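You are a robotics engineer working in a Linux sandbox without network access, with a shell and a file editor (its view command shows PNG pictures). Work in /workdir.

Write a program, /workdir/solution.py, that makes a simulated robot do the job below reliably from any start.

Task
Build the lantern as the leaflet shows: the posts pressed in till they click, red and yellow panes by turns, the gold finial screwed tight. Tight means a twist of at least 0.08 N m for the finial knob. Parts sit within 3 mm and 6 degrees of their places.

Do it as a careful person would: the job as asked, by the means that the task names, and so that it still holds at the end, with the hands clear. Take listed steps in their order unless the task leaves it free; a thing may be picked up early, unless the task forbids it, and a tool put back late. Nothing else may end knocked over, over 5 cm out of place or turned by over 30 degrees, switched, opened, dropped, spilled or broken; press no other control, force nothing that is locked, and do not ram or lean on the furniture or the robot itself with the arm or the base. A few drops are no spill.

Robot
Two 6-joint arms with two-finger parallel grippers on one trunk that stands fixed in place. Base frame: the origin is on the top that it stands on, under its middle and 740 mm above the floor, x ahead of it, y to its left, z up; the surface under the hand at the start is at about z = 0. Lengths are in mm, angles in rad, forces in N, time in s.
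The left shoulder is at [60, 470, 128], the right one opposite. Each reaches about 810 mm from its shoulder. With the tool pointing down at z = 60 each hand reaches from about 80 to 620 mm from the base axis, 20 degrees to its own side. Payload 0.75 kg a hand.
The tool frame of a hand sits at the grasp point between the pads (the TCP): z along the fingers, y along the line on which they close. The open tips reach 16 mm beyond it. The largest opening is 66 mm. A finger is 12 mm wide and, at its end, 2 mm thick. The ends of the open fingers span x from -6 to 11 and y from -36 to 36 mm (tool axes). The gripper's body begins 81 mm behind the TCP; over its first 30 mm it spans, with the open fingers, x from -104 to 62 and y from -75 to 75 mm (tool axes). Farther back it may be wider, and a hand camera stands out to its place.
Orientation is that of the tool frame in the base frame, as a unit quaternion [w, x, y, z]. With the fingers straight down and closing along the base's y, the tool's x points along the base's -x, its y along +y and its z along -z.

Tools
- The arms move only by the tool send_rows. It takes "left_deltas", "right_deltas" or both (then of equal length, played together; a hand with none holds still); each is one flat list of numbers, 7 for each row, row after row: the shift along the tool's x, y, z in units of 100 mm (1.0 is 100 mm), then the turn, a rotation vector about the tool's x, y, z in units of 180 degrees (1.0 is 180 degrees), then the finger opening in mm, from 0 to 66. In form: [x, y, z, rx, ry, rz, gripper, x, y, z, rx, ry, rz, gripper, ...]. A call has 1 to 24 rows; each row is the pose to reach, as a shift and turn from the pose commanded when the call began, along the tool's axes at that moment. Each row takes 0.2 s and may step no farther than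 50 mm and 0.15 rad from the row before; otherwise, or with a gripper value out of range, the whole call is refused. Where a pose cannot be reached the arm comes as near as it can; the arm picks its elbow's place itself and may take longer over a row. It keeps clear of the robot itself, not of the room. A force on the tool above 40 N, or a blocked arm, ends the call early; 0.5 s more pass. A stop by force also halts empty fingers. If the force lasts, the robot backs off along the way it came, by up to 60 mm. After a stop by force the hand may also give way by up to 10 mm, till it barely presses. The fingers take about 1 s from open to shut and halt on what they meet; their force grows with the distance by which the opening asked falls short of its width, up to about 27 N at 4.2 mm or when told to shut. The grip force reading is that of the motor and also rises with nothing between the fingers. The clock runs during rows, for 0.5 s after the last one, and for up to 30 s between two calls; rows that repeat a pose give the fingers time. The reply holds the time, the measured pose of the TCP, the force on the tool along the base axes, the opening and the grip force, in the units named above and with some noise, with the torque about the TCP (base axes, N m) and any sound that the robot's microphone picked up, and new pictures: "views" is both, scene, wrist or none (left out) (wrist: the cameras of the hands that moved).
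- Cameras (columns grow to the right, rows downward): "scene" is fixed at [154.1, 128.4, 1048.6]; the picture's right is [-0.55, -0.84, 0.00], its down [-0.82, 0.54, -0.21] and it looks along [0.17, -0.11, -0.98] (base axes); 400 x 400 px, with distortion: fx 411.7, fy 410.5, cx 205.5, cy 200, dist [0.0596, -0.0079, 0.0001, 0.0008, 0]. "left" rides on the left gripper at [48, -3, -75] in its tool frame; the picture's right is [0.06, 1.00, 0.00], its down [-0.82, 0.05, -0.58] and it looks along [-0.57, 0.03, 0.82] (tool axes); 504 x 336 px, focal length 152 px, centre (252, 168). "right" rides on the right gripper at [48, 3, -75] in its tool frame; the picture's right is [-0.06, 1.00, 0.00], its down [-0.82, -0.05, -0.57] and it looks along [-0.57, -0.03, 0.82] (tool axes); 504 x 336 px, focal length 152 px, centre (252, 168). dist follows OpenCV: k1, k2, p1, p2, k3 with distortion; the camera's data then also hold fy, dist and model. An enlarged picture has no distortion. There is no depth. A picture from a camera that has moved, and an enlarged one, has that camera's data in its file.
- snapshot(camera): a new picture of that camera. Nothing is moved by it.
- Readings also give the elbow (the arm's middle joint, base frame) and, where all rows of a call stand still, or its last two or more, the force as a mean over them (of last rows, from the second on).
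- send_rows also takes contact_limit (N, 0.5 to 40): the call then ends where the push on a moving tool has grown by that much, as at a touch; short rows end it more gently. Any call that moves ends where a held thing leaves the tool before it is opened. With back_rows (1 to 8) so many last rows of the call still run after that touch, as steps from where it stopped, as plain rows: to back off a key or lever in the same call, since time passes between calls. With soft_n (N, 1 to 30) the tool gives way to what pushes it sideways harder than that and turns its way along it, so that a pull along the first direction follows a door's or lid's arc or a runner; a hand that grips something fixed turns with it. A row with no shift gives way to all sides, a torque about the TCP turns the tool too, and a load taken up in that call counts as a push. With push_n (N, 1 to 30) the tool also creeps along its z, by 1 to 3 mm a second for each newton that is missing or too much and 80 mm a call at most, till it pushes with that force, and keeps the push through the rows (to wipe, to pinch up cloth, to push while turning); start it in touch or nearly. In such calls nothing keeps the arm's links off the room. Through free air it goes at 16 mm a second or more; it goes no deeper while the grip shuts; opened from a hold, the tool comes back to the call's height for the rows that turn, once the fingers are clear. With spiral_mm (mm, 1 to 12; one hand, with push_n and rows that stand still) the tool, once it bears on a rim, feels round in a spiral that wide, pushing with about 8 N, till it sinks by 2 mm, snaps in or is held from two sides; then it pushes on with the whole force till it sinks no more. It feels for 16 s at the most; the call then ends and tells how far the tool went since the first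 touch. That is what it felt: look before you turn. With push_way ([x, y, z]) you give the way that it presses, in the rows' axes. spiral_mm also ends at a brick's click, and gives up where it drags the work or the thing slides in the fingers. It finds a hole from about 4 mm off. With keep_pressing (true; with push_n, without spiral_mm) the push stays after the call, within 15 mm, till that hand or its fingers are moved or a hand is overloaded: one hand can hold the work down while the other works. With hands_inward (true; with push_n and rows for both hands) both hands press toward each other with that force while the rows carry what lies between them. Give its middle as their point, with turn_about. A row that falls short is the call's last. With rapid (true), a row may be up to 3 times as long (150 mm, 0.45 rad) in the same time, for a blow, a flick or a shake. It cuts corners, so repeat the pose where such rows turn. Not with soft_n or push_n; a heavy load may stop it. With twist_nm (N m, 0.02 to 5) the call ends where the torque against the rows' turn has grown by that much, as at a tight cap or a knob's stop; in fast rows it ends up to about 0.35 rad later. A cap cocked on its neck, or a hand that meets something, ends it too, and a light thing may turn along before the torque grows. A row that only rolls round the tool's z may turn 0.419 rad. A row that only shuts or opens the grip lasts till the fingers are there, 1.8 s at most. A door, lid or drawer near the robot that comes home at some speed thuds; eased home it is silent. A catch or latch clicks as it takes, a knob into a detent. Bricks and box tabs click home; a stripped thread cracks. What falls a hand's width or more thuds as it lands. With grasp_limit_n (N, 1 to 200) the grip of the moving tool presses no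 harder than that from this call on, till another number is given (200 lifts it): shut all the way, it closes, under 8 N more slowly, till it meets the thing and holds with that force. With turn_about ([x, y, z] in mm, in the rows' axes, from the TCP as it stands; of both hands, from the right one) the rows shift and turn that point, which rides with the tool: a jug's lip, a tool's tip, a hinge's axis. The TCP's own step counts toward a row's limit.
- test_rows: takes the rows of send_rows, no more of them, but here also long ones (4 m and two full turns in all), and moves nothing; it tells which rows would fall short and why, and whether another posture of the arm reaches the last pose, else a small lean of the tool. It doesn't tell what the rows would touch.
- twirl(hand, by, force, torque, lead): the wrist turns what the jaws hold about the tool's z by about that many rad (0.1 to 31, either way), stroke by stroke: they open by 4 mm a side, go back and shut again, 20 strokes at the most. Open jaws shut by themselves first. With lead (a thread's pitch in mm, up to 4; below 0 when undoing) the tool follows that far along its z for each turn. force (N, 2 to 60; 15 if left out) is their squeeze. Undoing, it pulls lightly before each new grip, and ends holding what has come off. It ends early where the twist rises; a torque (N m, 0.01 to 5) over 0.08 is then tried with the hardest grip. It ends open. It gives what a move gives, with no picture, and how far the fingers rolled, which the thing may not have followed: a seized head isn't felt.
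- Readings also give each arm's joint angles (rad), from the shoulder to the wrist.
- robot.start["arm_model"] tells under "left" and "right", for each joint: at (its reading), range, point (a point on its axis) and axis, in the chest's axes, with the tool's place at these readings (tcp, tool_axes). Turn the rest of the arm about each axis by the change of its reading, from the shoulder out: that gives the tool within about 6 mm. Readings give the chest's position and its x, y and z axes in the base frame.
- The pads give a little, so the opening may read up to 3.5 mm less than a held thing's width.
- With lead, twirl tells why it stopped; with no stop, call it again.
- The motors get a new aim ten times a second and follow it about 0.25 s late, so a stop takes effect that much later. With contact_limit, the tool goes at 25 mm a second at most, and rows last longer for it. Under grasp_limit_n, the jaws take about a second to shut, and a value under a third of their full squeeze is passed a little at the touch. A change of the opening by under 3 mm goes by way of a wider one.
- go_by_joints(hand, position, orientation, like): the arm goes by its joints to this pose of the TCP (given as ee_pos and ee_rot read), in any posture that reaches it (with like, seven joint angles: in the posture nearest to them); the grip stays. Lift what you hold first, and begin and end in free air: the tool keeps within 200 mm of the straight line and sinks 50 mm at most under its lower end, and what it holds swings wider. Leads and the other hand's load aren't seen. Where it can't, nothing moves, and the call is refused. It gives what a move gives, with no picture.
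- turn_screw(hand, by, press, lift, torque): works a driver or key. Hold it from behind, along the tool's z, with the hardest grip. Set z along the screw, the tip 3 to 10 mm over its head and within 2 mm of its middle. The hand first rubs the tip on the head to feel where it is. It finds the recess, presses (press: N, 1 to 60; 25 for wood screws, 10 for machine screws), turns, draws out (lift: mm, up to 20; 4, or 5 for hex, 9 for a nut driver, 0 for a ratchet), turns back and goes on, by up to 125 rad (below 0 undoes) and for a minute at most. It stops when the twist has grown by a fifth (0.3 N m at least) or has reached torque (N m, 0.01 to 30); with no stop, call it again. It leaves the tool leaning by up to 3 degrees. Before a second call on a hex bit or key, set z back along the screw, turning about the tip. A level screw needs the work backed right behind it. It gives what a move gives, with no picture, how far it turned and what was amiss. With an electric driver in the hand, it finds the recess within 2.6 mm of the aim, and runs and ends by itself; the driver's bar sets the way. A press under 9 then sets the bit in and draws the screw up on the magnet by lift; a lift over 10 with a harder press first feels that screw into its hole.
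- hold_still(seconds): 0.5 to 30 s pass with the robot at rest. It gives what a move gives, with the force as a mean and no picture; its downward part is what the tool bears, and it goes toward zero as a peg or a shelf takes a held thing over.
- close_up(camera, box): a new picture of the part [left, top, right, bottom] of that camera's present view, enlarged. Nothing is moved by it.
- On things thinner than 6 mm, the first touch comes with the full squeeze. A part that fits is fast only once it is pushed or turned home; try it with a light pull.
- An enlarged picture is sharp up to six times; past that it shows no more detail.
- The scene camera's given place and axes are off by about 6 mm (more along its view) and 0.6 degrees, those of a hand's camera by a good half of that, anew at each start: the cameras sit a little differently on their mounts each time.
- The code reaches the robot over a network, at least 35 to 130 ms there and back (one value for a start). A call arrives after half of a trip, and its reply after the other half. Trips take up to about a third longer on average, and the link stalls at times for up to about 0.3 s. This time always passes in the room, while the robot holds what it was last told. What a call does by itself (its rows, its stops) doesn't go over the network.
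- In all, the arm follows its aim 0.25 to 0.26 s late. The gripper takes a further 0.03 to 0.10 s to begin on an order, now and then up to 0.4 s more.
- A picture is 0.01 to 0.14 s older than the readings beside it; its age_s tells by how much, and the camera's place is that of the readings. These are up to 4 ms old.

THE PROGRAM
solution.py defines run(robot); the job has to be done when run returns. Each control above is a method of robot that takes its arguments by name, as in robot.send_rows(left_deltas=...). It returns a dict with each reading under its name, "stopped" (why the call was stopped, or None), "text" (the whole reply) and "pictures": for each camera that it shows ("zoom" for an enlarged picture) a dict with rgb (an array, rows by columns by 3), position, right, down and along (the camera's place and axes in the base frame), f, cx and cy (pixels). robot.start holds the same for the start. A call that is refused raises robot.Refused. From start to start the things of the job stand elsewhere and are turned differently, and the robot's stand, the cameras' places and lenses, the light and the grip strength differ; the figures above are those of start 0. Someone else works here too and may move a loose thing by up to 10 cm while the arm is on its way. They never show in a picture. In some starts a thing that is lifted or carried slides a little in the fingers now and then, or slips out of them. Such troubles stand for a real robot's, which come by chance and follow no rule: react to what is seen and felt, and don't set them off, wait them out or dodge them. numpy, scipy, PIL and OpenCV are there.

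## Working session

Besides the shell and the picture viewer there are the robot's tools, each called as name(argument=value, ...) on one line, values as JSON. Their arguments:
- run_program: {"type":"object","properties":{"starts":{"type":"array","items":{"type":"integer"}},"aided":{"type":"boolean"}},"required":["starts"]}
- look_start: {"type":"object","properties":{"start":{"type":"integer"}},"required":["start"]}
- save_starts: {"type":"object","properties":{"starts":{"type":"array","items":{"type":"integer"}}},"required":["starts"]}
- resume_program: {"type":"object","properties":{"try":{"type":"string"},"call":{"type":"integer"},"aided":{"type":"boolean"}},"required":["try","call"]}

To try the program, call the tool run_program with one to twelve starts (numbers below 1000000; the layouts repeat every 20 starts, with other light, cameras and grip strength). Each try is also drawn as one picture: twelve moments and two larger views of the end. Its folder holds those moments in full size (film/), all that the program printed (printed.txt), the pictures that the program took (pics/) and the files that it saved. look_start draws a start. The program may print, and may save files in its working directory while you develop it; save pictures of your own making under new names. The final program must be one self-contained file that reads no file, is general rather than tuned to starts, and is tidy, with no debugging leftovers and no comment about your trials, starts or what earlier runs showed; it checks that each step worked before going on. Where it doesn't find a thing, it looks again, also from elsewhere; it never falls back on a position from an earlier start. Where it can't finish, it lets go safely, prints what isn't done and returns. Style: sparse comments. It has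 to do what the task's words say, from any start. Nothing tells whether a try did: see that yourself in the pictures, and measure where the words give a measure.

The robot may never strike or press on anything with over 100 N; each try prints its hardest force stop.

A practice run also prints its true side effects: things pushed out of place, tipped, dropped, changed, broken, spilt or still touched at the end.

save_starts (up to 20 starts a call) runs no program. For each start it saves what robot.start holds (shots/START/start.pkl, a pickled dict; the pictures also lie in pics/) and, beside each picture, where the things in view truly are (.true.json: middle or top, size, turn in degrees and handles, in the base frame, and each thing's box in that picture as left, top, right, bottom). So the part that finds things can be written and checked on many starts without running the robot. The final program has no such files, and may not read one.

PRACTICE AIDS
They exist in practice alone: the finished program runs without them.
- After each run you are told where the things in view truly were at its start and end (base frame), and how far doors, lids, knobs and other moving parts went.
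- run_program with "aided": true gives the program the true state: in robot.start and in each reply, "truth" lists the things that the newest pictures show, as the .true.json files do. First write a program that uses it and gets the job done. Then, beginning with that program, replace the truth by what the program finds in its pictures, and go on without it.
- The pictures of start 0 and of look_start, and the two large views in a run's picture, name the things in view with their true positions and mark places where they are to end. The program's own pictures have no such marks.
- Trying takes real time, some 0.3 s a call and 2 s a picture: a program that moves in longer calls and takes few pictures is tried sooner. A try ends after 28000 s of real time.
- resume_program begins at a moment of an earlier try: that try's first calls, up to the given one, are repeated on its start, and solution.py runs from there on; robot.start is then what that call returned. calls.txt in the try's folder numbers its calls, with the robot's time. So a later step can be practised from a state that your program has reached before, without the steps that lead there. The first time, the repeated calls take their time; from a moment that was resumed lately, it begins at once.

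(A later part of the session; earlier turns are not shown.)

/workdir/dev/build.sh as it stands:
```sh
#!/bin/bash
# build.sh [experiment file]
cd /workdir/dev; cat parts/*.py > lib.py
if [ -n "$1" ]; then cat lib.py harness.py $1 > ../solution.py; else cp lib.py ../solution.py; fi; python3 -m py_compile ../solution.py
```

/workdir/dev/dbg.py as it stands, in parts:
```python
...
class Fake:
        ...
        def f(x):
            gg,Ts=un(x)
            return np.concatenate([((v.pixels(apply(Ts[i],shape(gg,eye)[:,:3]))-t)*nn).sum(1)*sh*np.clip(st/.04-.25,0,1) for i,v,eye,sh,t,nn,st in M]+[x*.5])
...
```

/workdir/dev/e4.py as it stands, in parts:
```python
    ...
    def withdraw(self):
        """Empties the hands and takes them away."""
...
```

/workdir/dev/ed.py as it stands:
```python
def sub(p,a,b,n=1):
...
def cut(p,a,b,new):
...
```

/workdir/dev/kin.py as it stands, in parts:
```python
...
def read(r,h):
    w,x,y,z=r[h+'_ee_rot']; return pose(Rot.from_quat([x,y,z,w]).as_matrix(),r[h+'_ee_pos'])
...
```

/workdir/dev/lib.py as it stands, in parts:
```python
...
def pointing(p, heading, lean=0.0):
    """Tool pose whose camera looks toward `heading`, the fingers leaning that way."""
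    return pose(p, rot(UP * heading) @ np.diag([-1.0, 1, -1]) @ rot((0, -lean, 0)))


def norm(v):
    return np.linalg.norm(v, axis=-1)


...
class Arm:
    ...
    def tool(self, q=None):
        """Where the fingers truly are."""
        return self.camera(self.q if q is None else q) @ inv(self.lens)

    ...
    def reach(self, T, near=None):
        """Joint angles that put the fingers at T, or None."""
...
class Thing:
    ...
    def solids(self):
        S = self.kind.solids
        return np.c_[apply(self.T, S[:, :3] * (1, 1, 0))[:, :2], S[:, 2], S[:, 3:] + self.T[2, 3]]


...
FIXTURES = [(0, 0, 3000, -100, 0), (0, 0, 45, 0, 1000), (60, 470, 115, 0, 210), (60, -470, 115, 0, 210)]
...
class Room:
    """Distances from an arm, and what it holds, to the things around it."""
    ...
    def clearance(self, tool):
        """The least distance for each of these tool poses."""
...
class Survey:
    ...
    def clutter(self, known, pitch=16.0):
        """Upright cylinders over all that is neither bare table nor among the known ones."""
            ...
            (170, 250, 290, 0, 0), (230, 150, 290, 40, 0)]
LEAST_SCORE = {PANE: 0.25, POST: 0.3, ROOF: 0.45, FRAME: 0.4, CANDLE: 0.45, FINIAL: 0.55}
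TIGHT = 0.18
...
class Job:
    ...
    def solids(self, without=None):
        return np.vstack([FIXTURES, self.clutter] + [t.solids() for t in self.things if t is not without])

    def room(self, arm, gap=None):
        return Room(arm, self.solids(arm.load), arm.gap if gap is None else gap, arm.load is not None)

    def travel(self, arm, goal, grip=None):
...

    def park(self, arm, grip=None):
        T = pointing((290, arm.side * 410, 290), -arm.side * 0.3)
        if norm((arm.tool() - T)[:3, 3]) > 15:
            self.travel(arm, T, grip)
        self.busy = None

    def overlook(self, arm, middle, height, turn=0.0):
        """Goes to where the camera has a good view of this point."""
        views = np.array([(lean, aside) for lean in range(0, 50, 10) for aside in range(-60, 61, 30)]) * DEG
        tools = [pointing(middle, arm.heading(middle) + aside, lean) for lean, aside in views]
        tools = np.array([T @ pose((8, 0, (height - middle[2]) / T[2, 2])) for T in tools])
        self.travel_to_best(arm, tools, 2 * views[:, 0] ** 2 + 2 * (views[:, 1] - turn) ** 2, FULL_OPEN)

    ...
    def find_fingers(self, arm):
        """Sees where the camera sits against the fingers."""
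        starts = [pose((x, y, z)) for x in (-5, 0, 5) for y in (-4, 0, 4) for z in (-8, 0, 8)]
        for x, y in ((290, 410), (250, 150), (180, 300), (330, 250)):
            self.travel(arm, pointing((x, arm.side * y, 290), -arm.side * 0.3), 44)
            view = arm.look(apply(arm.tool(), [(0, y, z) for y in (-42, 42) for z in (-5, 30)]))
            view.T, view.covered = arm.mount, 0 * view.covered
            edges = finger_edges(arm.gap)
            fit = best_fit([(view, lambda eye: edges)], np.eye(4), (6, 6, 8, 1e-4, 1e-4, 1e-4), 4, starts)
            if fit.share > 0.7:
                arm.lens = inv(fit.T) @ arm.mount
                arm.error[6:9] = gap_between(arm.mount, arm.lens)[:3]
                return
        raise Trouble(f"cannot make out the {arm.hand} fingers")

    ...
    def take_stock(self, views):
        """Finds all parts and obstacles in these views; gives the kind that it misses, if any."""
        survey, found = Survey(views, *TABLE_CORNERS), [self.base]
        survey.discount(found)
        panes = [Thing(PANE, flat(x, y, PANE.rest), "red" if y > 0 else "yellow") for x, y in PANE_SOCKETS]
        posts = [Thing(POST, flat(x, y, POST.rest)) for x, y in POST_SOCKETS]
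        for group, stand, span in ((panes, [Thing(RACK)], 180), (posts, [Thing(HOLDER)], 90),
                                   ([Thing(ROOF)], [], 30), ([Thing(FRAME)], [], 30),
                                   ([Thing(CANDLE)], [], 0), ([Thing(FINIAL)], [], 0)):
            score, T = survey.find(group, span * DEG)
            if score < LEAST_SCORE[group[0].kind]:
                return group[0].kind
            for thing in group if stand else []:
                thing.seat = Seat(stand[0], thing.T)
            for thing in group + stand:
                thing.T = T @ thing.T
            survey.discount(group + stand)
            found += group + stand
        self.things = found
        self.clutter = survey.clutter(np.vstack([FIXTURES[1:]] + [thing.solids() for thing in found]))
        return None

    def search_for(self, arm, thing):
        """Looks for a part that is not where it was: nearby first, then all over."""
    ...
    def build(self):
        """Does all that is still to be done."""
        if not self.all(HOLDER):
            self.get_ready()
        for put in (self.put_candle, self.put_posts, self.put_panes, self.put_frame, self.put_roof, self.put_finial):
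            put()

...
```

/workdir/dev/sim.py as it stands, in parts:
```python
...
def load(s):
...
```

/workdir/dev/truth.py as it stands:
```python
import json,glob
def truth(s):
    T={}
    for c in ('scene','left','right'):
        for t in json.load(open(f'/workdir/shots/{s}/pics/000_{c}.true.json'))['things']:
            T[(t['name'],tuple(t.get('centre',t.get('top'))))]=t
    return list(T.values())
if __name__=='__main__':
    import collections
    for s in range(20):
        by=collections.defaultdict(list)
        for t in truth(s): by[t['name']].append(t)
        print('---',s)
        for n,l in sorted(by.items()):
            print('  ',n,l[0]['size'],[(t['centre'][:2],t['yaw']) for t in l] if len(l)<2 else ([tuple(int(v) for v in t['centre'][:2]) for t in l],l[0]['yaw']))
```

```bash
cd /workdir/dev; cat parts/70_handle.py parts/80_build.py
```

```text
    # ------------------------------------------------------------ looking at a part

    def clear_of(self, view, thing):
        """The view with all that stands before the thing marked as covered."""
        def in_the_way(other):
            nearer = norm(other.T[:2, 3] - view.T[:2, 3]) < norm(thing.T[:2, 3] - view.T[:2, 3])
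            higher = other.T[2, 3] + other.kind.height > thing.T[2, 3] + 15
            return other is not thing and higher and (nearer or thing.kind.height < 20)

        return view.without(filter(in_the_way, self.things))

    def sight(self, arm, thing, reach):
        """A fit of a part that stands within `reach` of where it was."""
        view = self.clear_of(arm.look(thing.points(reach + 6)), thing)
        away = thing.T[:3, 3] - view.T[:3, 3]
        heading = np.arctan2(away[1], away[0])
        doubt = np.array([reach, reach, 1.5, 0.005, 0.005, reach / 60 if thing.kind.folds < 12 else 1e-3])
        if thing.kind.folds < 12:
            starts = [pose(polar(reach * (k < 4), heading + k * np.pi / 2)) @ thing.T @ flat(0, 0, 0, a * reach * DEG)
                      for k in range(5) for a in (-1, 0, 1)]
        else:
            starts = [pose(polar(d * reach, heading)) @ thing.T for d in (-1, -0.5, 0.5, 1)]
        return best_fit([(view, thing.edges)], thing.T, doubt, reach, starts)

    def sight_lantern(self, arm, reach):
        """A fit of the base, helped by the tops of the posts that stand in it."""
        posts = self.all(POST, True)
        view = arm.look(np.vstack([thing.points(reach + 6) for thing in [self.base, *posts]]))
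        sights = [(self.clear_of(view, self.base), base_edges)]
        if posts:
            crown = crown_edges([inv(self.base.T) @ post.T for post in posts])
            sights.append((view.without([arm.load] if arm.load else []), crown))
        starts = [self.base.T @ pose(shift) for shift in ring_of(reach, 6, 0)] if reach > 3 else []
        return best_fit(sights, self.base.T, (reach, reach, 0.8, 0.004, 0.004, reach / 150), max(reach, 2.5), starts)

    def sight_carrier(self, arm, carrier, reach):
        """Where the base or a built-in part is, as seen from here; None if it is not seen well."""
        for reach in (reach, 9):
            fit = self.sight_lantern(arm, reach) if carrier is self.base else self.sight(arm, carrier, reach)
            if fit.share > 0.55 and fit.good > 15:
                return fit.T
        return None

    def check_carrier(self, arm, carrier, turn=0):
        """Looks where the part that is to carry the next one stands."""
        height = max([235] + [t.T[2, 3] + t.kind.height + 90 for t in self.things if t.seat and t.T[2, 3] > 100])
        for turn in (turn, turn - 45, turn + 45):
            self.overlook(arm, carrier.T[:3, 3], height, turn * DEG)
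            T = self.sight_carrier(arm, carrier, 5)
            if T is not None:
                return self.move_carrier(carrier, T)
        raise Trouble(f"the {carrier.kind.name} is not where it was")

    def move_carrier(self, carrier, T):
        """Takes note that the carrier is seen at T; gives the change, tilt and height included."""
        level, back = flat(*T[:2, 3], carrier.T[2, 3], yaw_of(T)), inv(carrier.T)
        for thing in self.things:
            if thing.rests_on(carrier):
                thing.T = level @ back @ thing.T
        carrier.T = level
        return T @ back

    def sight_load(self, arm):
        """Sees how the part sits in the fingers."""
        thing = arm.load
        thing.T = arm.held()
        sights = [(self.clear_of(arm.look(thing.points(14)), thing), thing.edges)]
        pads = arm.tool() @ pose(PADS)
        lever = carried(inv(thing.T) @ pads) * (3, 0.7, 3, 0.012, 0.05, 0.012)

        def slid(turns):
            return [raised(pads @ step((0, 0, 0, 0, a * DEG, 0)) @ inv(pads) @ thing.T, -slide)
                    for slide in range(0, 16, 4) for a in turns]

        fit = best_fit(sights, thing.T, lever @ lever.T, 3, slid((-2, 0, 2)))
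        if fit.share < 0.6:
            fit = best_fit(sights, thing.T, 4 * lever @ lever.T, 3, [fit.T] + slid(range(-18, 19, 3)))
        if fit.share > 0.35:
            arm.hold = inv(arm.tool()) @ fit.T

    def sight_slide(self, arm):
        """Sees whether the part has slid down in the fingers; a busy background does not mislead this."""
        thing = arm.load
        thing.T = arm.held()
        sights = [(self.clear_of(arm.look(thing.points(16)), thing), thing.edges)]
        same, fit = (best_fit(sights, thing.T, (0.1, 0.1, slide, 1e-3, 1e-3, 1e-3), 2,
                              [raised(thing.T, -dz) for dz in np.arange(2.5, 2 * slide, 2.5)])
                     for slide in (0.05, 8))
        if fit.share > 0.5 and fit.good > 1.06 * same.good + 2:
            arm.hold = inv(arm.tool()) @ raised(thing.T, (fit.T - thing.T)[2, 3])

    def show_against_table(self, arm, toward):
        """Carries the load to where the camera sees it against bare table."""
        here = raised(arm.tool(), self.floor + 10 - self.room(arm).lowest(arm.tool()))
        spots = table_grid(toward - 300, toward + 300, 25).reshape(-1, 3) + UP * here[2, 3]
        turns = [wrap(arm.heading(spot) - arm.heading(here[:3, 3])) for spot in spots]
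        tools = np.array([pose(spot, rot(UP * turn) @ here[:3, :3]) for spot, turn in zip(spots, turns)])
        eyes = apply_all(tools, [arm.lens[:3, 3]])
        rays = apply_all(tools, apply(arm.hold, np.outer((0, 0.4, 0.7), UP * arm.load.kind.height))) - eyes
        behind = (eyes - rays * eyes[..., 2:] / rays[..., 2:])[..., None, :2]
        solids = self.solids(arm.load)[1:]
        bare = (norm(behind - solids[:, :2]) - solids[:, 2]).min((1, 2))
        detour = norm(spots - here[:3, 3]) + norm(spots - toward)
        self.travel_to_best(arm, tools, np.maximum(45 - bare, 0) / 6 + detour / 100)

    # ------------------------------------------------------------ picking

    def best_turn(self, arm, room, T, turns, grip, approach):
        """Of the part's like poses T @ turn, the one that suits the arm best, and its cost."""
        tools = np.array([pose(approach * share) @ T @ turns @ grip for share in (0, 0.5, 1)])
        cost = arm.strain(tools).mean(0)
        open_ = np.isfinite(cost)
        if open_.any():
            clear = room.clearance(tools[:, open_]).min(0)
            cost[open_] += np.where(clear > 1, np.maximum(12 - clear, 0) ** 2 / 30, np.inf)
        for k in np.argsort(cost)[:3]:
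            if np.isfinite(cost[k]) and all(arm.reach(tool) is not None for tool in tools[::2, k]):
                return T @ turns[k], cost[k]
        return T, np.inf

    def plan(self, things, seat):
        """The cheapest way to bring one of these things to the seat: cost, arm, thing, its pose, grip."""
        kind, best = things[0].kind, (np.inf, None, None, None, None)
        for arm in self.arms:
            for thing in sorted(things, key=lambda t: norm(t.T[:3, 3] - arm.shoulder))[:2]:
                taking, putting = (Room(arm, self.solids(thing), gap) for gap in (kind.opening, kind.width + 12))
                for grip, cost in kind.grips:
                    if cost < best[0]:
                        T, more = self.best_turn(arm, taking, thing.T, kind.turns, grip, UP * (kind.brink + 20))
                        cost += more
                    if cost < best[0]:
                        cost += self.best_turn(arm, putting, seat.T, kind.turns, grip, 1.3 * seat.approach(kind))[1]
                    if cost < best[0]:
                        best = cost, arm, thing, T, grip
        return best

    def locate(self, arm, thing, reach):
        """Where to grip the part, as seen from here, or None. A pane is taken upright, as its slot runs."""
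        if thing.carrier:
            before, T = thing.T, self.sight_carrier(arm, thing.carrier, reach)
            if T is None:
                return None
            change = self.move_carrier(thing.carrier, T)
            if thing.kind is PANE:
                return change @ before
        fit = self.sight(arm, thing, reach)
        if fit.share < 0.5 or fit.good < 15:
            return None
        thing.T = fit.T
        return fit.T

    def take(self, arm, thing, grip):
        """Goes down on the part, looking at it on the way, grips it and lifts it; False if that fails."""
        kind = thing.kind
        self.travel(arm, raised(thing.T @ grip, kind.brink + 20), kind.opening)
        for reach, height in ((6, kind.brink), (2.5, 0)):
            P = self.locate(arm, thing, reach)
            if P is None:
                return False
            path = arm.line(raised(P @ grip, height), 10)
            arm.follow(path, **({} if height else {"contact_limit": 25}))
        arm.settle(path[-1], PADS, 0.9, 4)
        arm.set_grip(0, grasp_limit_n=200)
        if not arm.grips(kind):
            return False
        between_pads = gap_between(arm.tool(), P @ grip) * (1, 0, 1, 0, 1, 0)
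        arm.load, arm.hold, thing.sunk = thing, step(between_pads) @ inv(grip), -np.inf
        thing.T = P = flat(*P[:3, 3], yaw_of(P))
        thing.seat = thing.seat or Seat(None, P)
        if not self.draw_out(arm, thing.seat, P):
            arm.load, thing.T = None, P
        return arm.load is thing

    def fetch(self, things, seat):
        """Picks up one of these like parts, so that it can be put into the seat; gives the arm."""
        for attempt in range(6):
            _, arm, thing, T, grip = self.plan(things, seat)
            if arm is None:
                raise Trouble(f"no arm can bring the {things[0].kind.name} to its place")
            thing.T = T
            try:
                if self.take(arm, thing, grip):
                    return arm
            except Trouble:
                self.recover(arm, thing)
                continue
            arm.set_grip(thing.kind.opening)
            self.rise(arm, 50)
            if attempt == 2 and thing.kind in (CANDLE, FINIAL):
                self.decoys.append(Thing(thing.kind, thing.T))
            self.search_for(arm, thing)
        raise Trouble(f"cannot get hold of the {things[0].kind.name}")

    # ------------------------------------------------------------ putting in

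    def draw_out(self, arm, seat, P):
        """Takes the load from its pose P in the seat to where the seat is approached from.

        If a light carrier clings to the load, both are set down again, and the answer is False.
        """
        approach, start = seat.approach(arm.load.kind), arm.tool()
        over = raised(P, approach[2]) @ inv(arm.hold)
        arm.glide(over, 7)
        if seat.carrier and seat.carrier.kind in (RACK, HOLDER, ROOF) and self.has_risen(arm, seat.carrier):
            arm.glide(start, 4)
            if arm.tool()[2, 3] < start[2, 3] + 3:
                return False
            arm.glide(over, 7)
        if seat.aside:
            arm.glide(pose(approach) @ P @ inv(arm.hold), 5)
        return True

    def has_risen(self, arm, thing):
        fit = self.sight(arm, thing, 3)
        return fit.seen > 30 and fit.share < 0.5

    def line_up(self, arm, seat, show):
        """Brings the load over the seat, and gives its pose in the seat as seen from there."""
        kind, approach = arm.load.kind, seat.approach(arm.load.kind)
        if show:
            self.show_against_table(arm, seat.T[:3, 3])
        self.sight_load(arm)
        room = Room(arm, self.solids(arm.load), kind.width + 12)
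        P, cost = self.best_turn(arm, room, seat.T, kind.turns, inv(arm.hold), approach)
        if not np.isfinite(cost):
            raise Trouble(f"the {kind.name} does not reach its place as it is held")
        self.travel(arm, pose(approach) @ P @ inv(arm.hold))
        if seat.carrier and kind not in (FRAME, ROOF):
            T = self.sight_carrier(arm, seat.carrier, 2)
            if T is None:
                raise Trouble(f"the {seat.carrier.kind.name} is not where it was")
            P = self.move_carrier(seat.carrier, T) @ P
        self.sight_slide(arm)
        if seat.aside:
            arm.glide(raised(P, kind.entry + 8) @ inv(arm.hold), 4)
        return P

    def peck(self, arm, touch):
        """Hovers just over the pose of first touch, then dips by the shoulder; tells how far it sank."""
        q = arm.line(touch @ inv(arm.hold), 50)[-1]
        rise = np.eye(6)[1] / arm.jacobian(q, touch[:3, 3])[2, 1]
        arm.glide(arm.tool(q + 5 * rise), 4)
        arm.settle(q + (arm.held()[2, 3] - touch[2, 3]) * rise, arm.hold[:3, 3], 0.6, 3)
        dip = (arm.held()[2, 3] - touch[2, 3] + 6) * rise
        arm.follow([arm.q - dip * k / 3 for k in (1, 2, 3)])
        return touch[2, 3] - arm.held()[2, 3]

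    def feel_in(self, arm, seat, P, offsets):
        """Pecks about P till the load sinks in; gives the pose at which it did, or None.

        A stud takes the finial only a little way, so its top is felt first, well off the middle.
        """
        touch, stud = raised(P, arm.load.kind.entry), seat.sort == "stud"
        rim = self.peck(arm, pose(6.5 * arm.tool()[:3, 1]) @ touch) if stud else 1
        for x, y in offsets:
            sunk = self.peck(arm, pose((x, y, 0)) @ touch)
            if sunk > rim + 2:
                return pose((x / 2, y / 2, 0)) @ P
            if sunk < -6 or norm((arm.held() - touch)[:2, 3] - (x, y)) > 5:
                break
            rim = min(rim, sunk) if stud else rim
        return None

    def press_home(self, arm, seat, P):
        """Presses the load down to P; tells whether it got there."""
        for force in {"click": (1, 4, 9, 15), "rest": (1, 3), "stud": (0.5,)}[seat.sort]:
            arm.press(P @ inv(arm.hold), arm.hold[:3, 3], force)
            short = arm.held()[2, 3] - P[2, 3]
            home = "snap" in arm.heard if seat.sort == "click" else short < 1.8 or seat.sort == "stud"
            if home:
                break
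        arm.relax()
        return short > -3.5 and (home or short < 1)

    def fit_in(self, arm, seat):
        """Puts the load into the seat and lets go of it."""
        thing = arm.load
        for attempt, offsets in enumerate((PECKS[:7], PECKS, PECKS)):
            P, arm.heard = self.line_up(arm, seat, attempt or thing.kind in (PANE, FINIAL)), ""
            found = self.feel_in(arm, seat, P, offsets)
            if found is not None and self.press_home(arm, seat, found):
                return self.let_go(arm, seat, P)
            if not self.draw_out(arm, seat, P):
                return self.let_go(arm, seat, P)
        raise Trouble(f"the {thing.kind.name} does not go into its place")

    def let_go(self, arm, seat, P):
        thing, arm.load = arm.load, None
        turn = max(thing.kind.turns, key=lambda turn: np.trace((inv(seat.T @ turn) @ P)[:3, :3]))
        thing.T, thing.seat = seat.T @ turn, seat if seat.carrier else None
        thing.sunk = thing.kind.entry if thing.kind is PANE else -np.inf
        arm.set_grip(thing.kind.width + 14)
        self.rise(arm, thing.kind.brink + 5)

    def sight_seated(self, arm, thing):
        """How far a part's middle is seen from where it belongs, along its own axes; None if it is not seen."""
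        view = self.clear_of(arm.look(thing.points(12)), thing)
        lean = 0.04 if thing.kind is PANE else 0.01
        starts = [raised(thing.T, dz) @ step((0, 0, 0, 0, a * lean, 0)) for dz in (0, 6) for a in (-1.6, -0.8, 0, 0.8, 1.6)]
        fit = best_fit([(view, thing.edges)], thing.T, (0.8, 0.8, 3, 0.01, lean, 0.01), 3, starts)
        middle = UP * thing.kind.height / 2
        return apply(inv(thing.T) @ fit.T, middle) - middle if fit.share > 0.45 else None

    def confirm(self, arm, thing):
        """Makes sure that the part has stayed in its seat."""
        if thing.seat.sort != "rest":
            return
        for turn in (None, 0, 50):
            if turn is not None:
                self.check_carrier(arm, self.base, turn)
            off = self.sight_seated(arm, thing)
            if off is not None and off[2] < 4:
                return
        raise Trouble(f"the {thing.kind.name} is not in its place")

    def install(self, things, seat):
        """Takes one of these like parts, puts it into the seat, and gives it."""
        for attempt in range(4):
            if attempt or things[0].kind in (FRAME, ROOF, FINIAL):
                self.check_carrier(self.plan(things, seat)[1] or self.nearest_arm(seat.T), seat.carrier)
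            arm = self.fetch(things, seat)
            thing = arm.load
            try:
                self.fit_in(arm, seat)
                self.confirm(arm, thing)
                thing.placed = True
                return thing
            except Trouble:
                self.recover(arm, thing)
        raise Trouble(f"the {things[0].kind.name} does not go into its place")

    def recover(self, arm, thing):
        """Puts the load back where it came from, or looks for it if it is lost."""
        arm.fix_aim()
        if arm.load:
            arm.set_grip(0)
            if arm.grips(thing.kind):
                self.rise(arm, 25)
                return self.fit_in(arm, thing.seat)
            thing.T = arm.held()
        arm.load = thing.seat = None
        thing.T = flat(*thing.T[:2, 3], thing.kind.rest, yaw_of(thing.T))
        arm.set_grip(thing.kind.opening)
        self.rise(arm, 50)
        self.search_for(arm, thing)

    def set_down(self, arm):
        """Stands the load, if there is one, on bare table."""
        if not arm.load:
            return
        here, solids = arm.held(), self.solids(arm.load)[1:]
        spots = table_grid(here[:3, 3] - 350, here[:3, 3] + 350, 25).reshape(-1, 3)
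        bare = (norm(spots[:, None, :2] - solids[:, :2]) - solids[:, 2]).min(1)
        spots = spots[(bare > 45 + norm(arm.load.kind.balls[:, :2]).max()) & (spots[:, 0] > 100) & (abs(spots[:, 1]) < 420)]
        tools = np.array([flat(x, y, 40, yaw_of(here) + wrap(arm.heading((x, y)) - arm.heading(here[:3, 3])))
                          @ inv(arm.hold) for x, y, _ in spots])
        self.travel_to_best(arm, tools, norm(spots - here[:3, 3]) / 100)
        self.sight_slide(arm)
        seat = Seat(None, flat(*arm.held()[:2, 3], 0, yaw_of(arm.held())))
        arm.glide(seat.T @ inv(arm.hold), 5, contact_limit=20)
        self.let_go(arm, seat, seat.T)

    def nearest_arm(self, T):
        return min(self.arms, key=lambda arm: norm(T[:3, 3] - arm.shoulder))

    # ------------------------------------------------------------ the steps

    def is_taken(self, seat):
        return any(thing.placed and norm((thing.T - seat.T)[:3, 3]) < 8 for thing in self.things)

    def put_candle(self):
        if self.all(CANDLE):
            self.install(self.all(CANDLE), Seat(self.base, pose(-12 * UP)))

    def put_posts(self):
        arm = self.nearest_arm(self.all(HOLDER)[0].T)
        seats = [Seat(self.base, raised(hole_place(k), -11), "click") for k in range(6)]
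        for seat in sorted(seats, key=lambda seat: -norm(seat.T[:3, 3] - arm.shoulder)):
            if not self.is_taken(seat):
                self.install(self.all(POST), seat)

    def put_panes(self):
        arm = self.nearest_arm(self.all(RACK)[0].T)
        seats = [Seat(self.base, raised(slot_place(k), -12), aside=30) for k in range(6)]
        far = np.argmax([norm(seat.T[:3, 3] - arm.shoulder) for seat in seats])
        for k, seat in enumerate(seats[far:] + seats[:far]):
            if self.is_taken(seat):
                continue
            panes = [pane for pane in self.all(PANE) if pane.tint == ("red", "yellow")[k % 2]]
            if self.plan(panes, seat)[0] > 5:
                panes = self.pass_on(panes, seat, [s for s in seats if s is not seat and not self.is_taken(s)])
            self.install(panes, seat)

    def pass_on(self, panes, seat, free):
        """Stands a pane in a slot from which the other arm can bring it to the seat, if that is easier."""
        costs = [self.plan(panes, via)[0] + self.plan([Thing(PANE, via.T)], seat)[0] for via in free]
        if min(costs, default=np.inf) >= self.plan(panes, seat)[0]:
            return panes
        pane = self.install(panes, free[np.argmin(costs)])
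        pane.placed = False
        return [pane]

    def straighten_panes(self):
        """A pane may tip against the wall of its slot; such panes are stood upright."""
        for turn in (0, 30, -30):
            arm = self.busy or self.nearest_arm(self.base.T)
            self.check_carrier(arm, self.base, turn)
            offs = {pane: self.sight_seated(arm, pane) for pane in self.all(PANE, True)}
            leaning = [pane for pane, off in offs.items() if off is None or abs(off[0]) > 1.4]
            for pane in leaning:
                self.steady(pane)
            if not leaning:
                break

    def steady(self, pane):
        """Brings the fingers round the pane and shuts them till it just has play, so that it rights itself."""
        _, arm, _, T, grip = self.plan([pane], Seat(None, pane.T))
        if arm is None:
            return
        pane.T = T
        self.travel(arm, raised(pane.T @ grip, PANE.brink + 10), 28)
        arm.glide(pane.T @ grip, 8)
        aim = stood = 0.0
        for attempt in range(8):
            before, T = pane.T, self.sight_carrier(arm, self.base, 2)
            if T is None:
                break
            place = self.move_carrier(self.base, T) @ before
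            off = self.sight_seated(arm, pane)
            if off is None or abs(off[0]) < 1.2:
                break
            side = np.sign(off[0])
            aim = np.clip(side * min(side * aim, side * stood - (0.7 if attempt else 0.2)), -1.5, 1.5)
            arm.settle(arm.line(place @ pose((aim, 0, 0)) @ grip, 50)[-1], PADS, 0.35, across=place[:2, 0])
            arm.relax()
            stood = apply(inv(place) @ arm.tool(), PADS)[0]
            arm.set_grip(*[6.2] * 6, *[22] * 5)
        arm.set_grip(28)
        self.rise(arm, PANE.brink + 5)

    def put_frame(self):
        if self.all(FRAME):
            self.straighten_panes()
            self.install(self.all(FRAME), Seat(self.base, pose(122 * UP)))

    def put_roof(self):
        if self.all(ROOF):
            self.install(self.all(ROOF), Seat(self.all(FRAME, True)[0], pose(5 * UP)))

    def put_finial(self):
        seat = Seat(self.all(ROOF, True)[0], pose(60 * UP), "stud")
        for _ in range(3):
            finial = self.install(self.all(FINIAL), seat) if self.all(FINIAL) else self.all(FINIAL, True)[0]
            if self.screw_tight(self.nearest_arm(seat.T), seat):
                return
            finial.T, finial.placed = raised(seat.T, 6), False
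        raise Trouble("the finial does not get tight")

    def screw_tight(self, arm, seat):
        """Turns the finial down in long strokes of the wrist; a light grip slips where it seats."""
        middle = seat.T[:3, 3] + 22 * UP
        for lean in np.arange(0, 12) * DEG:
            upright = pointing(middle, arm.heading(middle), lean) @ pose(-10 * UP)
            if np.isfinite(arm.strain(upright)):
                break
        behind = upright @ pose((45, 0, -10))
        self.travel(arm, behind, 44)
        arm.glide(upright, 8)
        unrolled, tight = arm.q[5], False
        for _ in range(12):
            arm.roll(-2.6 - arm.q[5])
            arm.fix_aim()
            q = arm.line(upright @ flat(0, 0, 0, arm.q[5] - unrolled), 50)[-1]
            arm.follow([q])
            arm.settle(q, 10 * UP, 0.7, 3)
            arm.set_grip(0, grasp_limit_n=7)
            seated = arm.roll(4.8, 0.26, twist_nm=0.08)[0]
            arm.set_grip(0, grasp_limit_n=200)
            there = arm.grips(FINIAL)
            tight = there and self.tighten(arm, 12 if seated else 2)
            arm.set_grip(42)
            if tight or not there:
                break
        arm.roll(unrolled - arm.q[5])
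        arm.fix_aim()
        arm.glide(behind, 8)
        return tight

    def tighten(self, arm, steps):
        """Turns on in small steps till the twist is well over what is asked; False if it does not rise."""
        twists = [0.0]
        while steps > 0 and len(twists) < 25:
            steps -= twists[-1] < 0.11
            twists.append(arm.roll(0.03 if twists[-1] < 0.11 else 0.012)[1])
            if min(twists[-2:]) > TIGHT:
                return True
            steps += steps == 0 and twists[-1] >= 0.11
        return False

    def build(self):
        """Does all that is still to be done."""
        if not self.all(HOLDER):
            self.get_ready()
        for put in (self.put_candle, self.put_posts, self.put_panes, self.put_frame, self.put_roof, self.put_finial):
            put()

    def withdraw(self):
        """Empties the hands and takes them away."""
        for arm in sorted(self.arms, key=lambda arm: arm is not self.busy):
            for act in (self.set_down, self.park):
                try:
                    act(arm)
                except Trouble as trouble:
                    print(trouble)

    def not_done(self):
        if not self.all(HOLDER):
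            return "everything"
        parts = [thing.kind.name for thing in self.things if thing.kind.grips and not thing.placed]
        return ", ".join(parts + ["tightening the finial"])


def run(robot):
    job = Job(robot)
    for _ in range(3):
        try:
            job.build()
            print("The lantern is built.")
            return
        except Trouble as trouble:
            print(f"Trouble: {trouble}.")
        finally:
            job.withdraw()
    print(f"Not done: {job.not_done()}.")
```

```bash
cd /workdir/dev; cat sim.py harness.py x15.py; cat ed.py
```

```text
"""kinematic dry run on all layouts: planning only"""
from dbg import *
from truth import truth
import time,sys,traceback
BASEY={}
def make(s):
    st=pickle.load(open(f'../shots/{s}/start.pkl','rb')); job=Job(Fake(st))
    try:
        j=cp(f'{RUN}_start{s}','cal')
    except Exception: j=None
    return job,j
RUN='024'
def survey(s):
    job=cp(f'{RUN}_start{s}','cal')
    V=[n[5] for n in notes(f'{RUN}_start{s}') if n[1]=='survey' and n[4][1]==0]; W={}
    for h in('left','right'):
        P=apply(job.base.T,rings(115,40,-30))
        W[h]=np.median(np.vstack([n[2].sample(log_colours(n[2]),n[2].pixels(P)[None])[0][n[2].shows(P)] for n in notes(f'{RUN}_start{s}') if n[1]=='sight' and n[2].arm==h]),0)
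    for v in V: v.table=W[v.arm]; v.covered[285:]=255
    job.decoys=[]; job.busy=None; job.clutter=np.zeros((0,5)); job.base.seat=None
    job.take_stock(V); job.floor=80.
    return job
log=[]
def follow(s,path,grip=None,**o):
    s.q=path[-1]
    if grip is not None: s.gap=grip
Arm.follow=follow; Arm.fix_aim=Arm.relax=lambda s:None; Arm.settle=lambda *a,**k:None
def set_grip(s,*g,**o): s.gap=g[-1] or 20
Arm.set_grip=set_grip
def grips(s,k): s.gap=k.width-1; return True
Arm.grips=grips
def press(s,T,*a): s.q=s.line(T,3)[-1]; s.heard='snap'
Arm.press=press
def roll(s,by,*a,**k): s.q=s.q+np.eye(6)[5]*by; return True,.3
Arm.roll=roll
class F:
    def __init__(s,T): s.T=T; s.share=1; s.good=s.seen=99
Job.sight=lambda j,a,t,r:F(t.T); Job.sight_lantern=lambda j,a,r:F(j.base.T); Job.sight_load=Job.sight_slide=lambda j,a:None; Arm.call=lambda *a,**k:None
count={}
def seated(j,a,t):
    count[t]=count.get(t,0)+1; return np.array([3.*(count[t] in (2,3)),0,0])
Job.sight_seated=seated
_peck=Job.peck; n=[0]
def peck(j,a,t): r=_peck(j,a,t); n[0]+=a.load.kind is FINIAL; return r-(5 if a.load.kind is FINIAL and n[0]%2==1 else 0)
Job.peck=peck
_way=Room.way
def way(r,*a):
    t=time.time()
    try: c=_way(r,*a); return c
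    finally:
        if time.time()-t>2: log.append('SLOW%.0f'%(time.time()-t))
Room.way=way
_take=Job.take
def take(j,a,t,g):
    log.append('%s:%s%.0f'%(a.hand[0].upper(),t.kind.name[:3],np.arccos(min(1,-g[2,2]))/DEG))
    try: return _take(j,a,t,g)
    except Trouble as e: log.append('TAKE!'+str(e)); raise ValueError
Job.take=take
def recover(j,a,t): raise ValueError(traceback.format_exc().splitlines()[-1])
Job.recover=recover
def load(s):
    import os
    if s in(5,6,7,8,9): return survey(s)
    job=cp(f'028_start{s}' if os.path.exists(f'../runs/028_start{s}') else f'025_start{s}','0')
    c=job.clutter; ix=((c[:,0]+50)/16).round().astype(int); iy=((c[:,1]+580)/16).round().astype(int); g=np.zeros((71,53)); g[iy,ix]=1
    c[:,4]=np.minimum(np.where(c[:,4]>240,305,c[:,4]),70+1.8*16*maximum_filter1d(np.cumsum(g,1),7,axis=0)[iy,ix])
    for kind,sk in((PANE,RACK),(POST,HOLDER)):
        for t in job.all(kind): t.seat=Seat(job.all(sk)[0],inv(job.all(sk)[0].T)@t.T)
    return job
if __name__=='__main__':
  for s in map(int,sys.argv[1:]):
    t0=time.time(); job=load(s); t1=time.time(); log.clear()
    try: job.build(); job.withdraw()
    except Exception as e: log.append(repr(e)); log.append(traceback.format_exc()[-400:])
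    print(s,job.base.T[:2,3].round(),'%.0fs'%(time.time()-t1),' '.join(log).replace(':pos','').replace(':pan','p'),flush=True)


import sys, pickle, time, traceback, os, glob
sys.path.insert(0,'/workdir/dev')
from logger import Proxy
import tools
cv2.setNumThreads(1)
np.set_printoptions(suppress=True,linewidth=200,precision=2)
K6=np.array([1,1,1,57.3,57.3,57.3])
class H:
    R=None
def say(*a): H.R.say(*a)
def begin(robot,resume=None):
    R=H.R=Proxy(robot); tools.slim(globals())
    if resume is None: return Job(R)
    job,n=tools.restore(globals(),resume,R); R.offset=n
    for a in job.arms: a.take_in(robot.start)
    return job
def checkpoint(job,name): tools.store(job,name,H.R.calls()); say('checkpoint',name)
def after(cls,name):
    def deco(f):
        old=getattr(cls,name)
        def new(*a,**k):
            r=old(*a,**k); f(r,*a,**k); return r
        setattr(cls,name,new)
    return deco
def note_fit(name,view,shape,guess,fit,*more):
    H.R.note('fit',name,view,moved(fit.T,shape(apply(inv(fit.T),view.T[:3,3]))),guess,fit.T,fit.share,fit.seen,*more)
def guarded(body,resume=None):
    def run(robot):
        job=begin(robot,resume)
        try: body(job)
        except Exception:
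            say(traceback.format_exc()); print(traceback.format_exc().splitlines()[-1]); checkpoint(job,'fail')
        finally: H.R.save()
    return run
def f2(x): return np.round(x,2)
def rel(job,T): return f2(gap_between(job.base.T,T)[:3])
_best_fit=best_fit
def best_fit(sights,guess,doubt,slack,starts=()):
    fit=_best_fit(sights,guess,doubt,slack,starts)
    who=sys._getframe(1).f_code.co_name; th=sys._getframe(1).f_locals.get('thing'); who='slide' if who=='<genexpr>' else who; name=who+(' '+th.kind.name if th else '')
    v=sights[0][0]
    E=np.vstack([moved(fit.T,shape(apply(inv(fit.T),v.T[:3,3]))) for _,shape in sights])
    H.R.note('fit',name,v,E,guess,fit.T,fit.share,fit.seen)
    d=gap_between(guess,fit.T); R=guess[:3,:3]
    say('  fit',name,'slack',slack,'moved',f2(R@d[:3]),f2(R@d[3:]/DEG),'share %.2f good %d'%(fit.share,fit.good),'at',f2(fit.T[:3,3]))
    return fit
@after(Survey,'find')
def _(r,s,group,span): say('find',group[0].kind.name,round(r[0],2),f2(r[1][:2,3]),round(yaw_of(r[1])/DEG))
@after(Job,'calibrate')
def _(r,job,a,s): say(a.hand,len(s),a.error*np.r_[[57.3]*6,K6,1,1,1],job.base.T[:3,3],yaw_of(job.base.T)/DEG)
@after(Job,'peck')
def _(r,job,arm,touch): say('  peck',f2(r),'off',f2((arm.held()-touch)[:2,3]))
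@after(Arm,'press')
def _(r,arm,T,point,force,*a): say('  press',force,'short',f2(arm.held()[:3,3]-(T@arm.hold)[:3,3]),arm.heard,'F',H.R.last[arm.hand+'_contact_force'],'gap',arm.gap)
@after(Arm,'roll')
def _(r,arm,by,*a,**k): say('  roll',f2(by),r[0],round(r[1],3),'q6',round(arm.q[5],3),'gap',arm.gap,'z',f2(arm.tool()[:3,3]))
@after(Job,'take')
def _(r,job,arm,thing,grip): say('take',thing.kind.name,thing.tint,arm.hand,r,'gap',arm.gap,'lean',round(np.arccos(-grip[2,2])/DEG),'hold dev',f2(gap_between(inv(grip),arm.hold)*K6) if r else '')
@after(Job,'let_go')
def _(r,job,arm,seat,P): say('LET GO',arm.hand,f2(P[:3,3]))
@after(Job,'line_up')
def _(r,job,arm,seat,show): say('line_up',f2(r[:3,3]),'q',f2(arm.q),'gap',arm.gap)
@after(Job,'sight_seated')
def _(r,job,arm,thing): say('seated',thing.kind.name,f2(thing.T[:2,3]),None if r is None else f2(r))
def _wrap(name):
    old=getattr(Job,name)
    def new(job,arm):
        h=arm.hold; old(job,arm); say(name,f2(gap_between(h,arm.hold)*K6))
    setattr(Job,name,new)
_wrap('sight_load'); _wrap('sight_slide')
@after(Job,'has_risen')
def _(r,job,arm,t):
    if r: say('RISEN',t.kind.name)
@after(Job,'steady')
def _(r,job,p): say('steadied')
_init=Trouble.__init__
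def _tr(s,*a): _init(s,*a); say('TROUBLE',*a,[f.name for f in traceback.extract_stack()[-6:-1]])
Trouble.__init__=_tr
_install=Job.install
def install(job,things,seat):
    n=sum(t.placed for t in job.things)
    if sys._getframe(1).f_code.co_name!='pass_on' and not(things[0].kind is PANE and things[0].carrier is job.base): checkpoint(job,str(n))
    say('=== install',things[0].kind.name,n)
    return _install(job,things,seat)
Job.install=install
def body(job):
    for k in range(2):
        try:
            job.build(); print('done'); break
        except Trouble as e:
            print('Trouble',e); checkpoint(job,'fail%d'%k)
        finally: job.withdraw()
    print('time',H.R.last['time'],'placed',sum(t.placed for t in job.things))
run=guarded(body)
def sub(p,a,b,n=1):
    p='/workdir/dev/parts/'+p.replace('.py','')+'.py'; s=open(p).read(); assert a in s,(p,a); open(p,'w').write(s.replace(a,b,n))
def cut(p,a,b,new):
    p='/workdir/dev/parts/'+p.replace('.py','')+'.py'; s=open(p).read(); i=s.index(a); j=s.index(b,i) if b else len(s); open(p,'w').write(s[:i]+new+s[j:])
```

```bash
cd /workdir/dev; cat > q10.py <<'E'
import sim,sys
from sim import *
_tr=Job.travel
def tr(j,arm,goal,grip=None):
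    try: return _tr(j,arm,goal,grip)
    except Trouble as e:
        q=arm.reach(goal) if goal.ndim==2 else goal
        T=arm.tool(q); room=j.room(arm,max(grip or 0,arm.gap))
        print(e,arm.hand,T[:3,3].round(),'clear',room.clearance(T),'gap',arm.gap,grip,[f.name for f in traceback.extract_stack()[-6:-1]])
        for S in room.solids:
            c=Room(arm,np.array([FIXTURES[0],S]),max(grip or 0,arm.gap)).clearance(T)
            if c<0: print('   ',S.round(),round(c,1))
        raise
Job.travel=tr
for s in map(int,sys.argv[1:]):
    job=load(s)
    try: job.build(); job.withdraw()
    except Exception as e: print(s,repr(e))
E
./build.sh x15.py; python3 q10.py 13 15 16
```

```text
no room for the left hand left [290. 410. 290.] clear -3.913047941949948 gap 65.9 None ['take', 'take', 'tr', 'travel', 'park']
    [318. 444.  13.   0. 300.] -3.9
no room for the left hand right [514. -35. 112.] clear 21.65360616926765 gap 65.9 58 ['put_candle', 'install', 'fetch', 'take', 'take']
13 ValueError()
no room for the left hand left [290. 410. 290.] clear -11.419174074874832 gap 29 None ['take', 'take', 'tr', 'travel', 'park']
    [302. 412.  13.   0. 300.] -2.0
    [302. 428.  13.   0. 300.] -11.4
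no room for the left hand right [ 392. -244.  181.] clear 28.605320872441084 gap 52 30 ['pass_on', 'install', 'fetch', 'take', 'take']
15 ValueError()
no room for the left hand left [290. 410. 290.] clear -11.41971137237821 gap 29 None ['take', 'take', 'tr', 'travel', 'park']
    [302. 412.  13.   0. 300.] -2.0
    [302. 428.  13.   0. 300.] -11.4
no room for the left hand right [ 381. -258.  181.] clear 28.605206903398816 gap 52 30 ['pass_on', 'install', 'fetch', 'take', 'take']
16 ValueError()
```

```bash
cd /workdir/dev; cat > q11.py <<'E'
from sim import *
ims=[]
for s in (13,15,16):
    job=load(s); im=np.full((580,580,3),255,np.uint8)
    for x,y,r,lo,hi in job.clutter:
        c=int(255-hi*0.8); cv2.circle(im,(int(290-y/2),int(450-x/2)),4,(c,c,255),-1)
    for t in job.things:
        for x,y,r,lo,hi in t.solids(): cv2.circle(im,(int(290-y/2),int(450-x/2)),max(1,int(r/2)),(0,120,0),1)
    for y in(410,-410): cv2.circle(im,(int(290-y/2),int(450-290/2)),5,(255,0,0),-1)
    sc=cv2.imread(f'../shots/{s}/pics/000_scene.png'); ims.append(np.vstack([im,cv2.resize(sc,(580,580))]))
cv2.imwrite('a.png',np.hstack(ims))
E
python3 q11.py
```

```text
(no output)
```

View /workdir/dev/a.png

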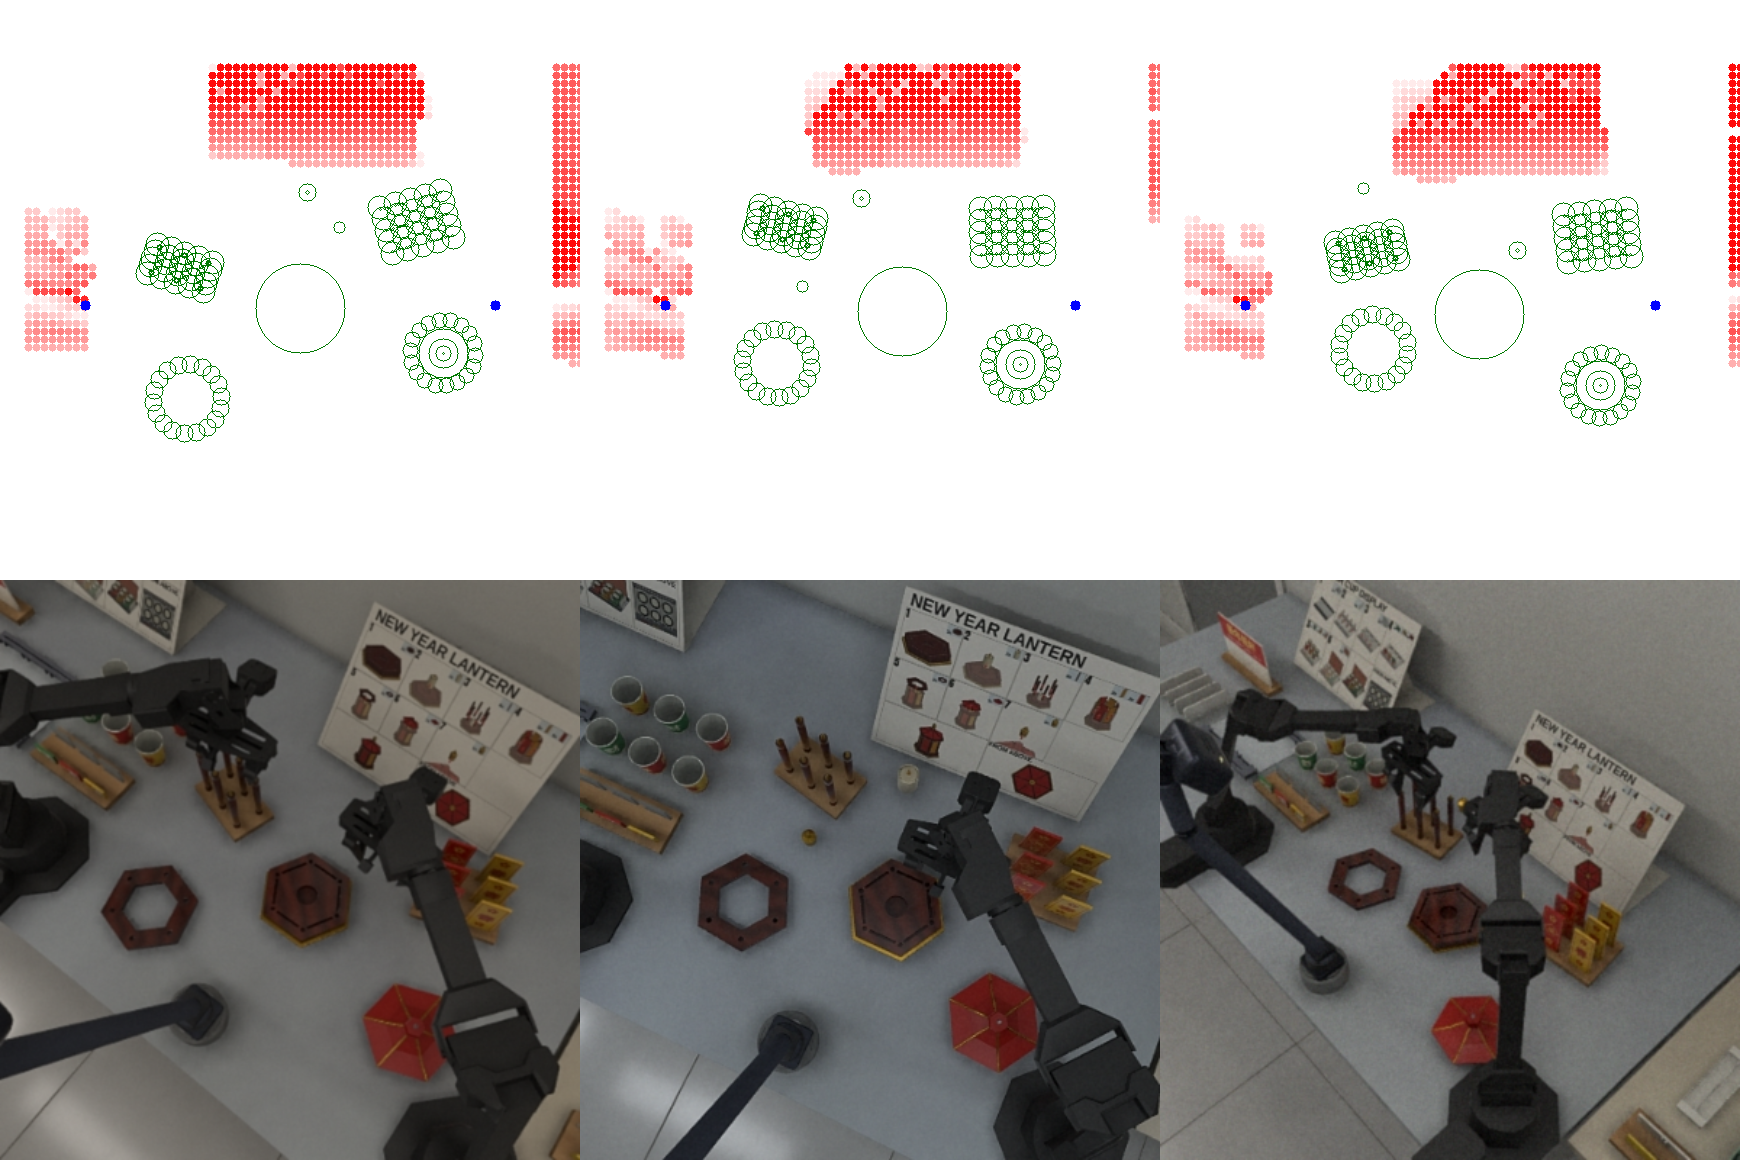

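```bash
cd /workdir/dev; python3 - <<'E'
from ed import *
sub('60_job',"LEAST_SCORE = {","PARKING = np.array([290.0, 410.0, 290.0])\nLEAST_SCORE = {")
cut('60_job',"    def park(self","    def overlook",'''    def park(self, arm, grip=None):
        self.travel(arm, pointing(PARKING * (1, arm.side, 1), -arm.side * 0.3), grip)
        self.busy = None

''')
sub('60_job',"for x, y in ((290, 410), (250, 150)","for x, y in (PARKING[:2], (250, 150)")
sub('60_job',"""for thing in found]))
        return None""","""for thing in found]))
        under_hands = norm(abs(self.clutter[:, :2]) - PARKING[:2]) < 150
        self.clutter[under_hands, 4] = np.minimum(self.clutter[under_hands, 4], PARKING[2] - 70)
        return None""")
cut('80_build',"    def withdraw(self","    def not_done",'''    def withdraw(self):
        """Empties the working hand and takes it away."""
        for act in (self.set_down, self.park) if self.busy else ():
            try:
                act(self.busy)
            except Trouble as trouble:
                print(f"Trouble: {trouble}.")

''')
s=open('sim.py').read()
s=s.replace("    for kind,sk in","    u=norm(abs(c[:,:2])-PARKING[:2])<150; c[u,4]=np.minimum(c[u,4],220)\n    for kind,sk in")
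open('sim.py','w').write(s)
E
./build.sh x15.py; (python3 sim.py 13 15 & python3 sim.py 16 0; wait)
```

```text
16 [270. -60.] 13s R:can7 L30 L30 L18 L18 L12 L12 Rp7 Lp14 Rp7 Rp7 Rp7 Rp7 Rp7 L:fra14 R:roo0 L:fin28
13 [283. -22.] 17s R:can28 L24 L24 L12 L12 L12 L12 Rp7 Lp14 Rp14 SLOW6 Rp7 Rp7 Rp7 Rp14 L:fra7 R:roo7 R:fin14
0 [280. -72.] 16s R:can14 L36 L30 L24 L18 L12 L12 Rp7 Lp14 Rp7 Rp7 Rp7 Rp7 Rp7 L:fra14 R:roo7 R:fin14
15 [278. -66.] 14s R:can35 L36 L30 L24 L18 L12 L12 Rp7 Lp14 Rp7 Rp7 Rp7 Rp7 Rp7 L:fra14 R:roo7 L:fin35
```

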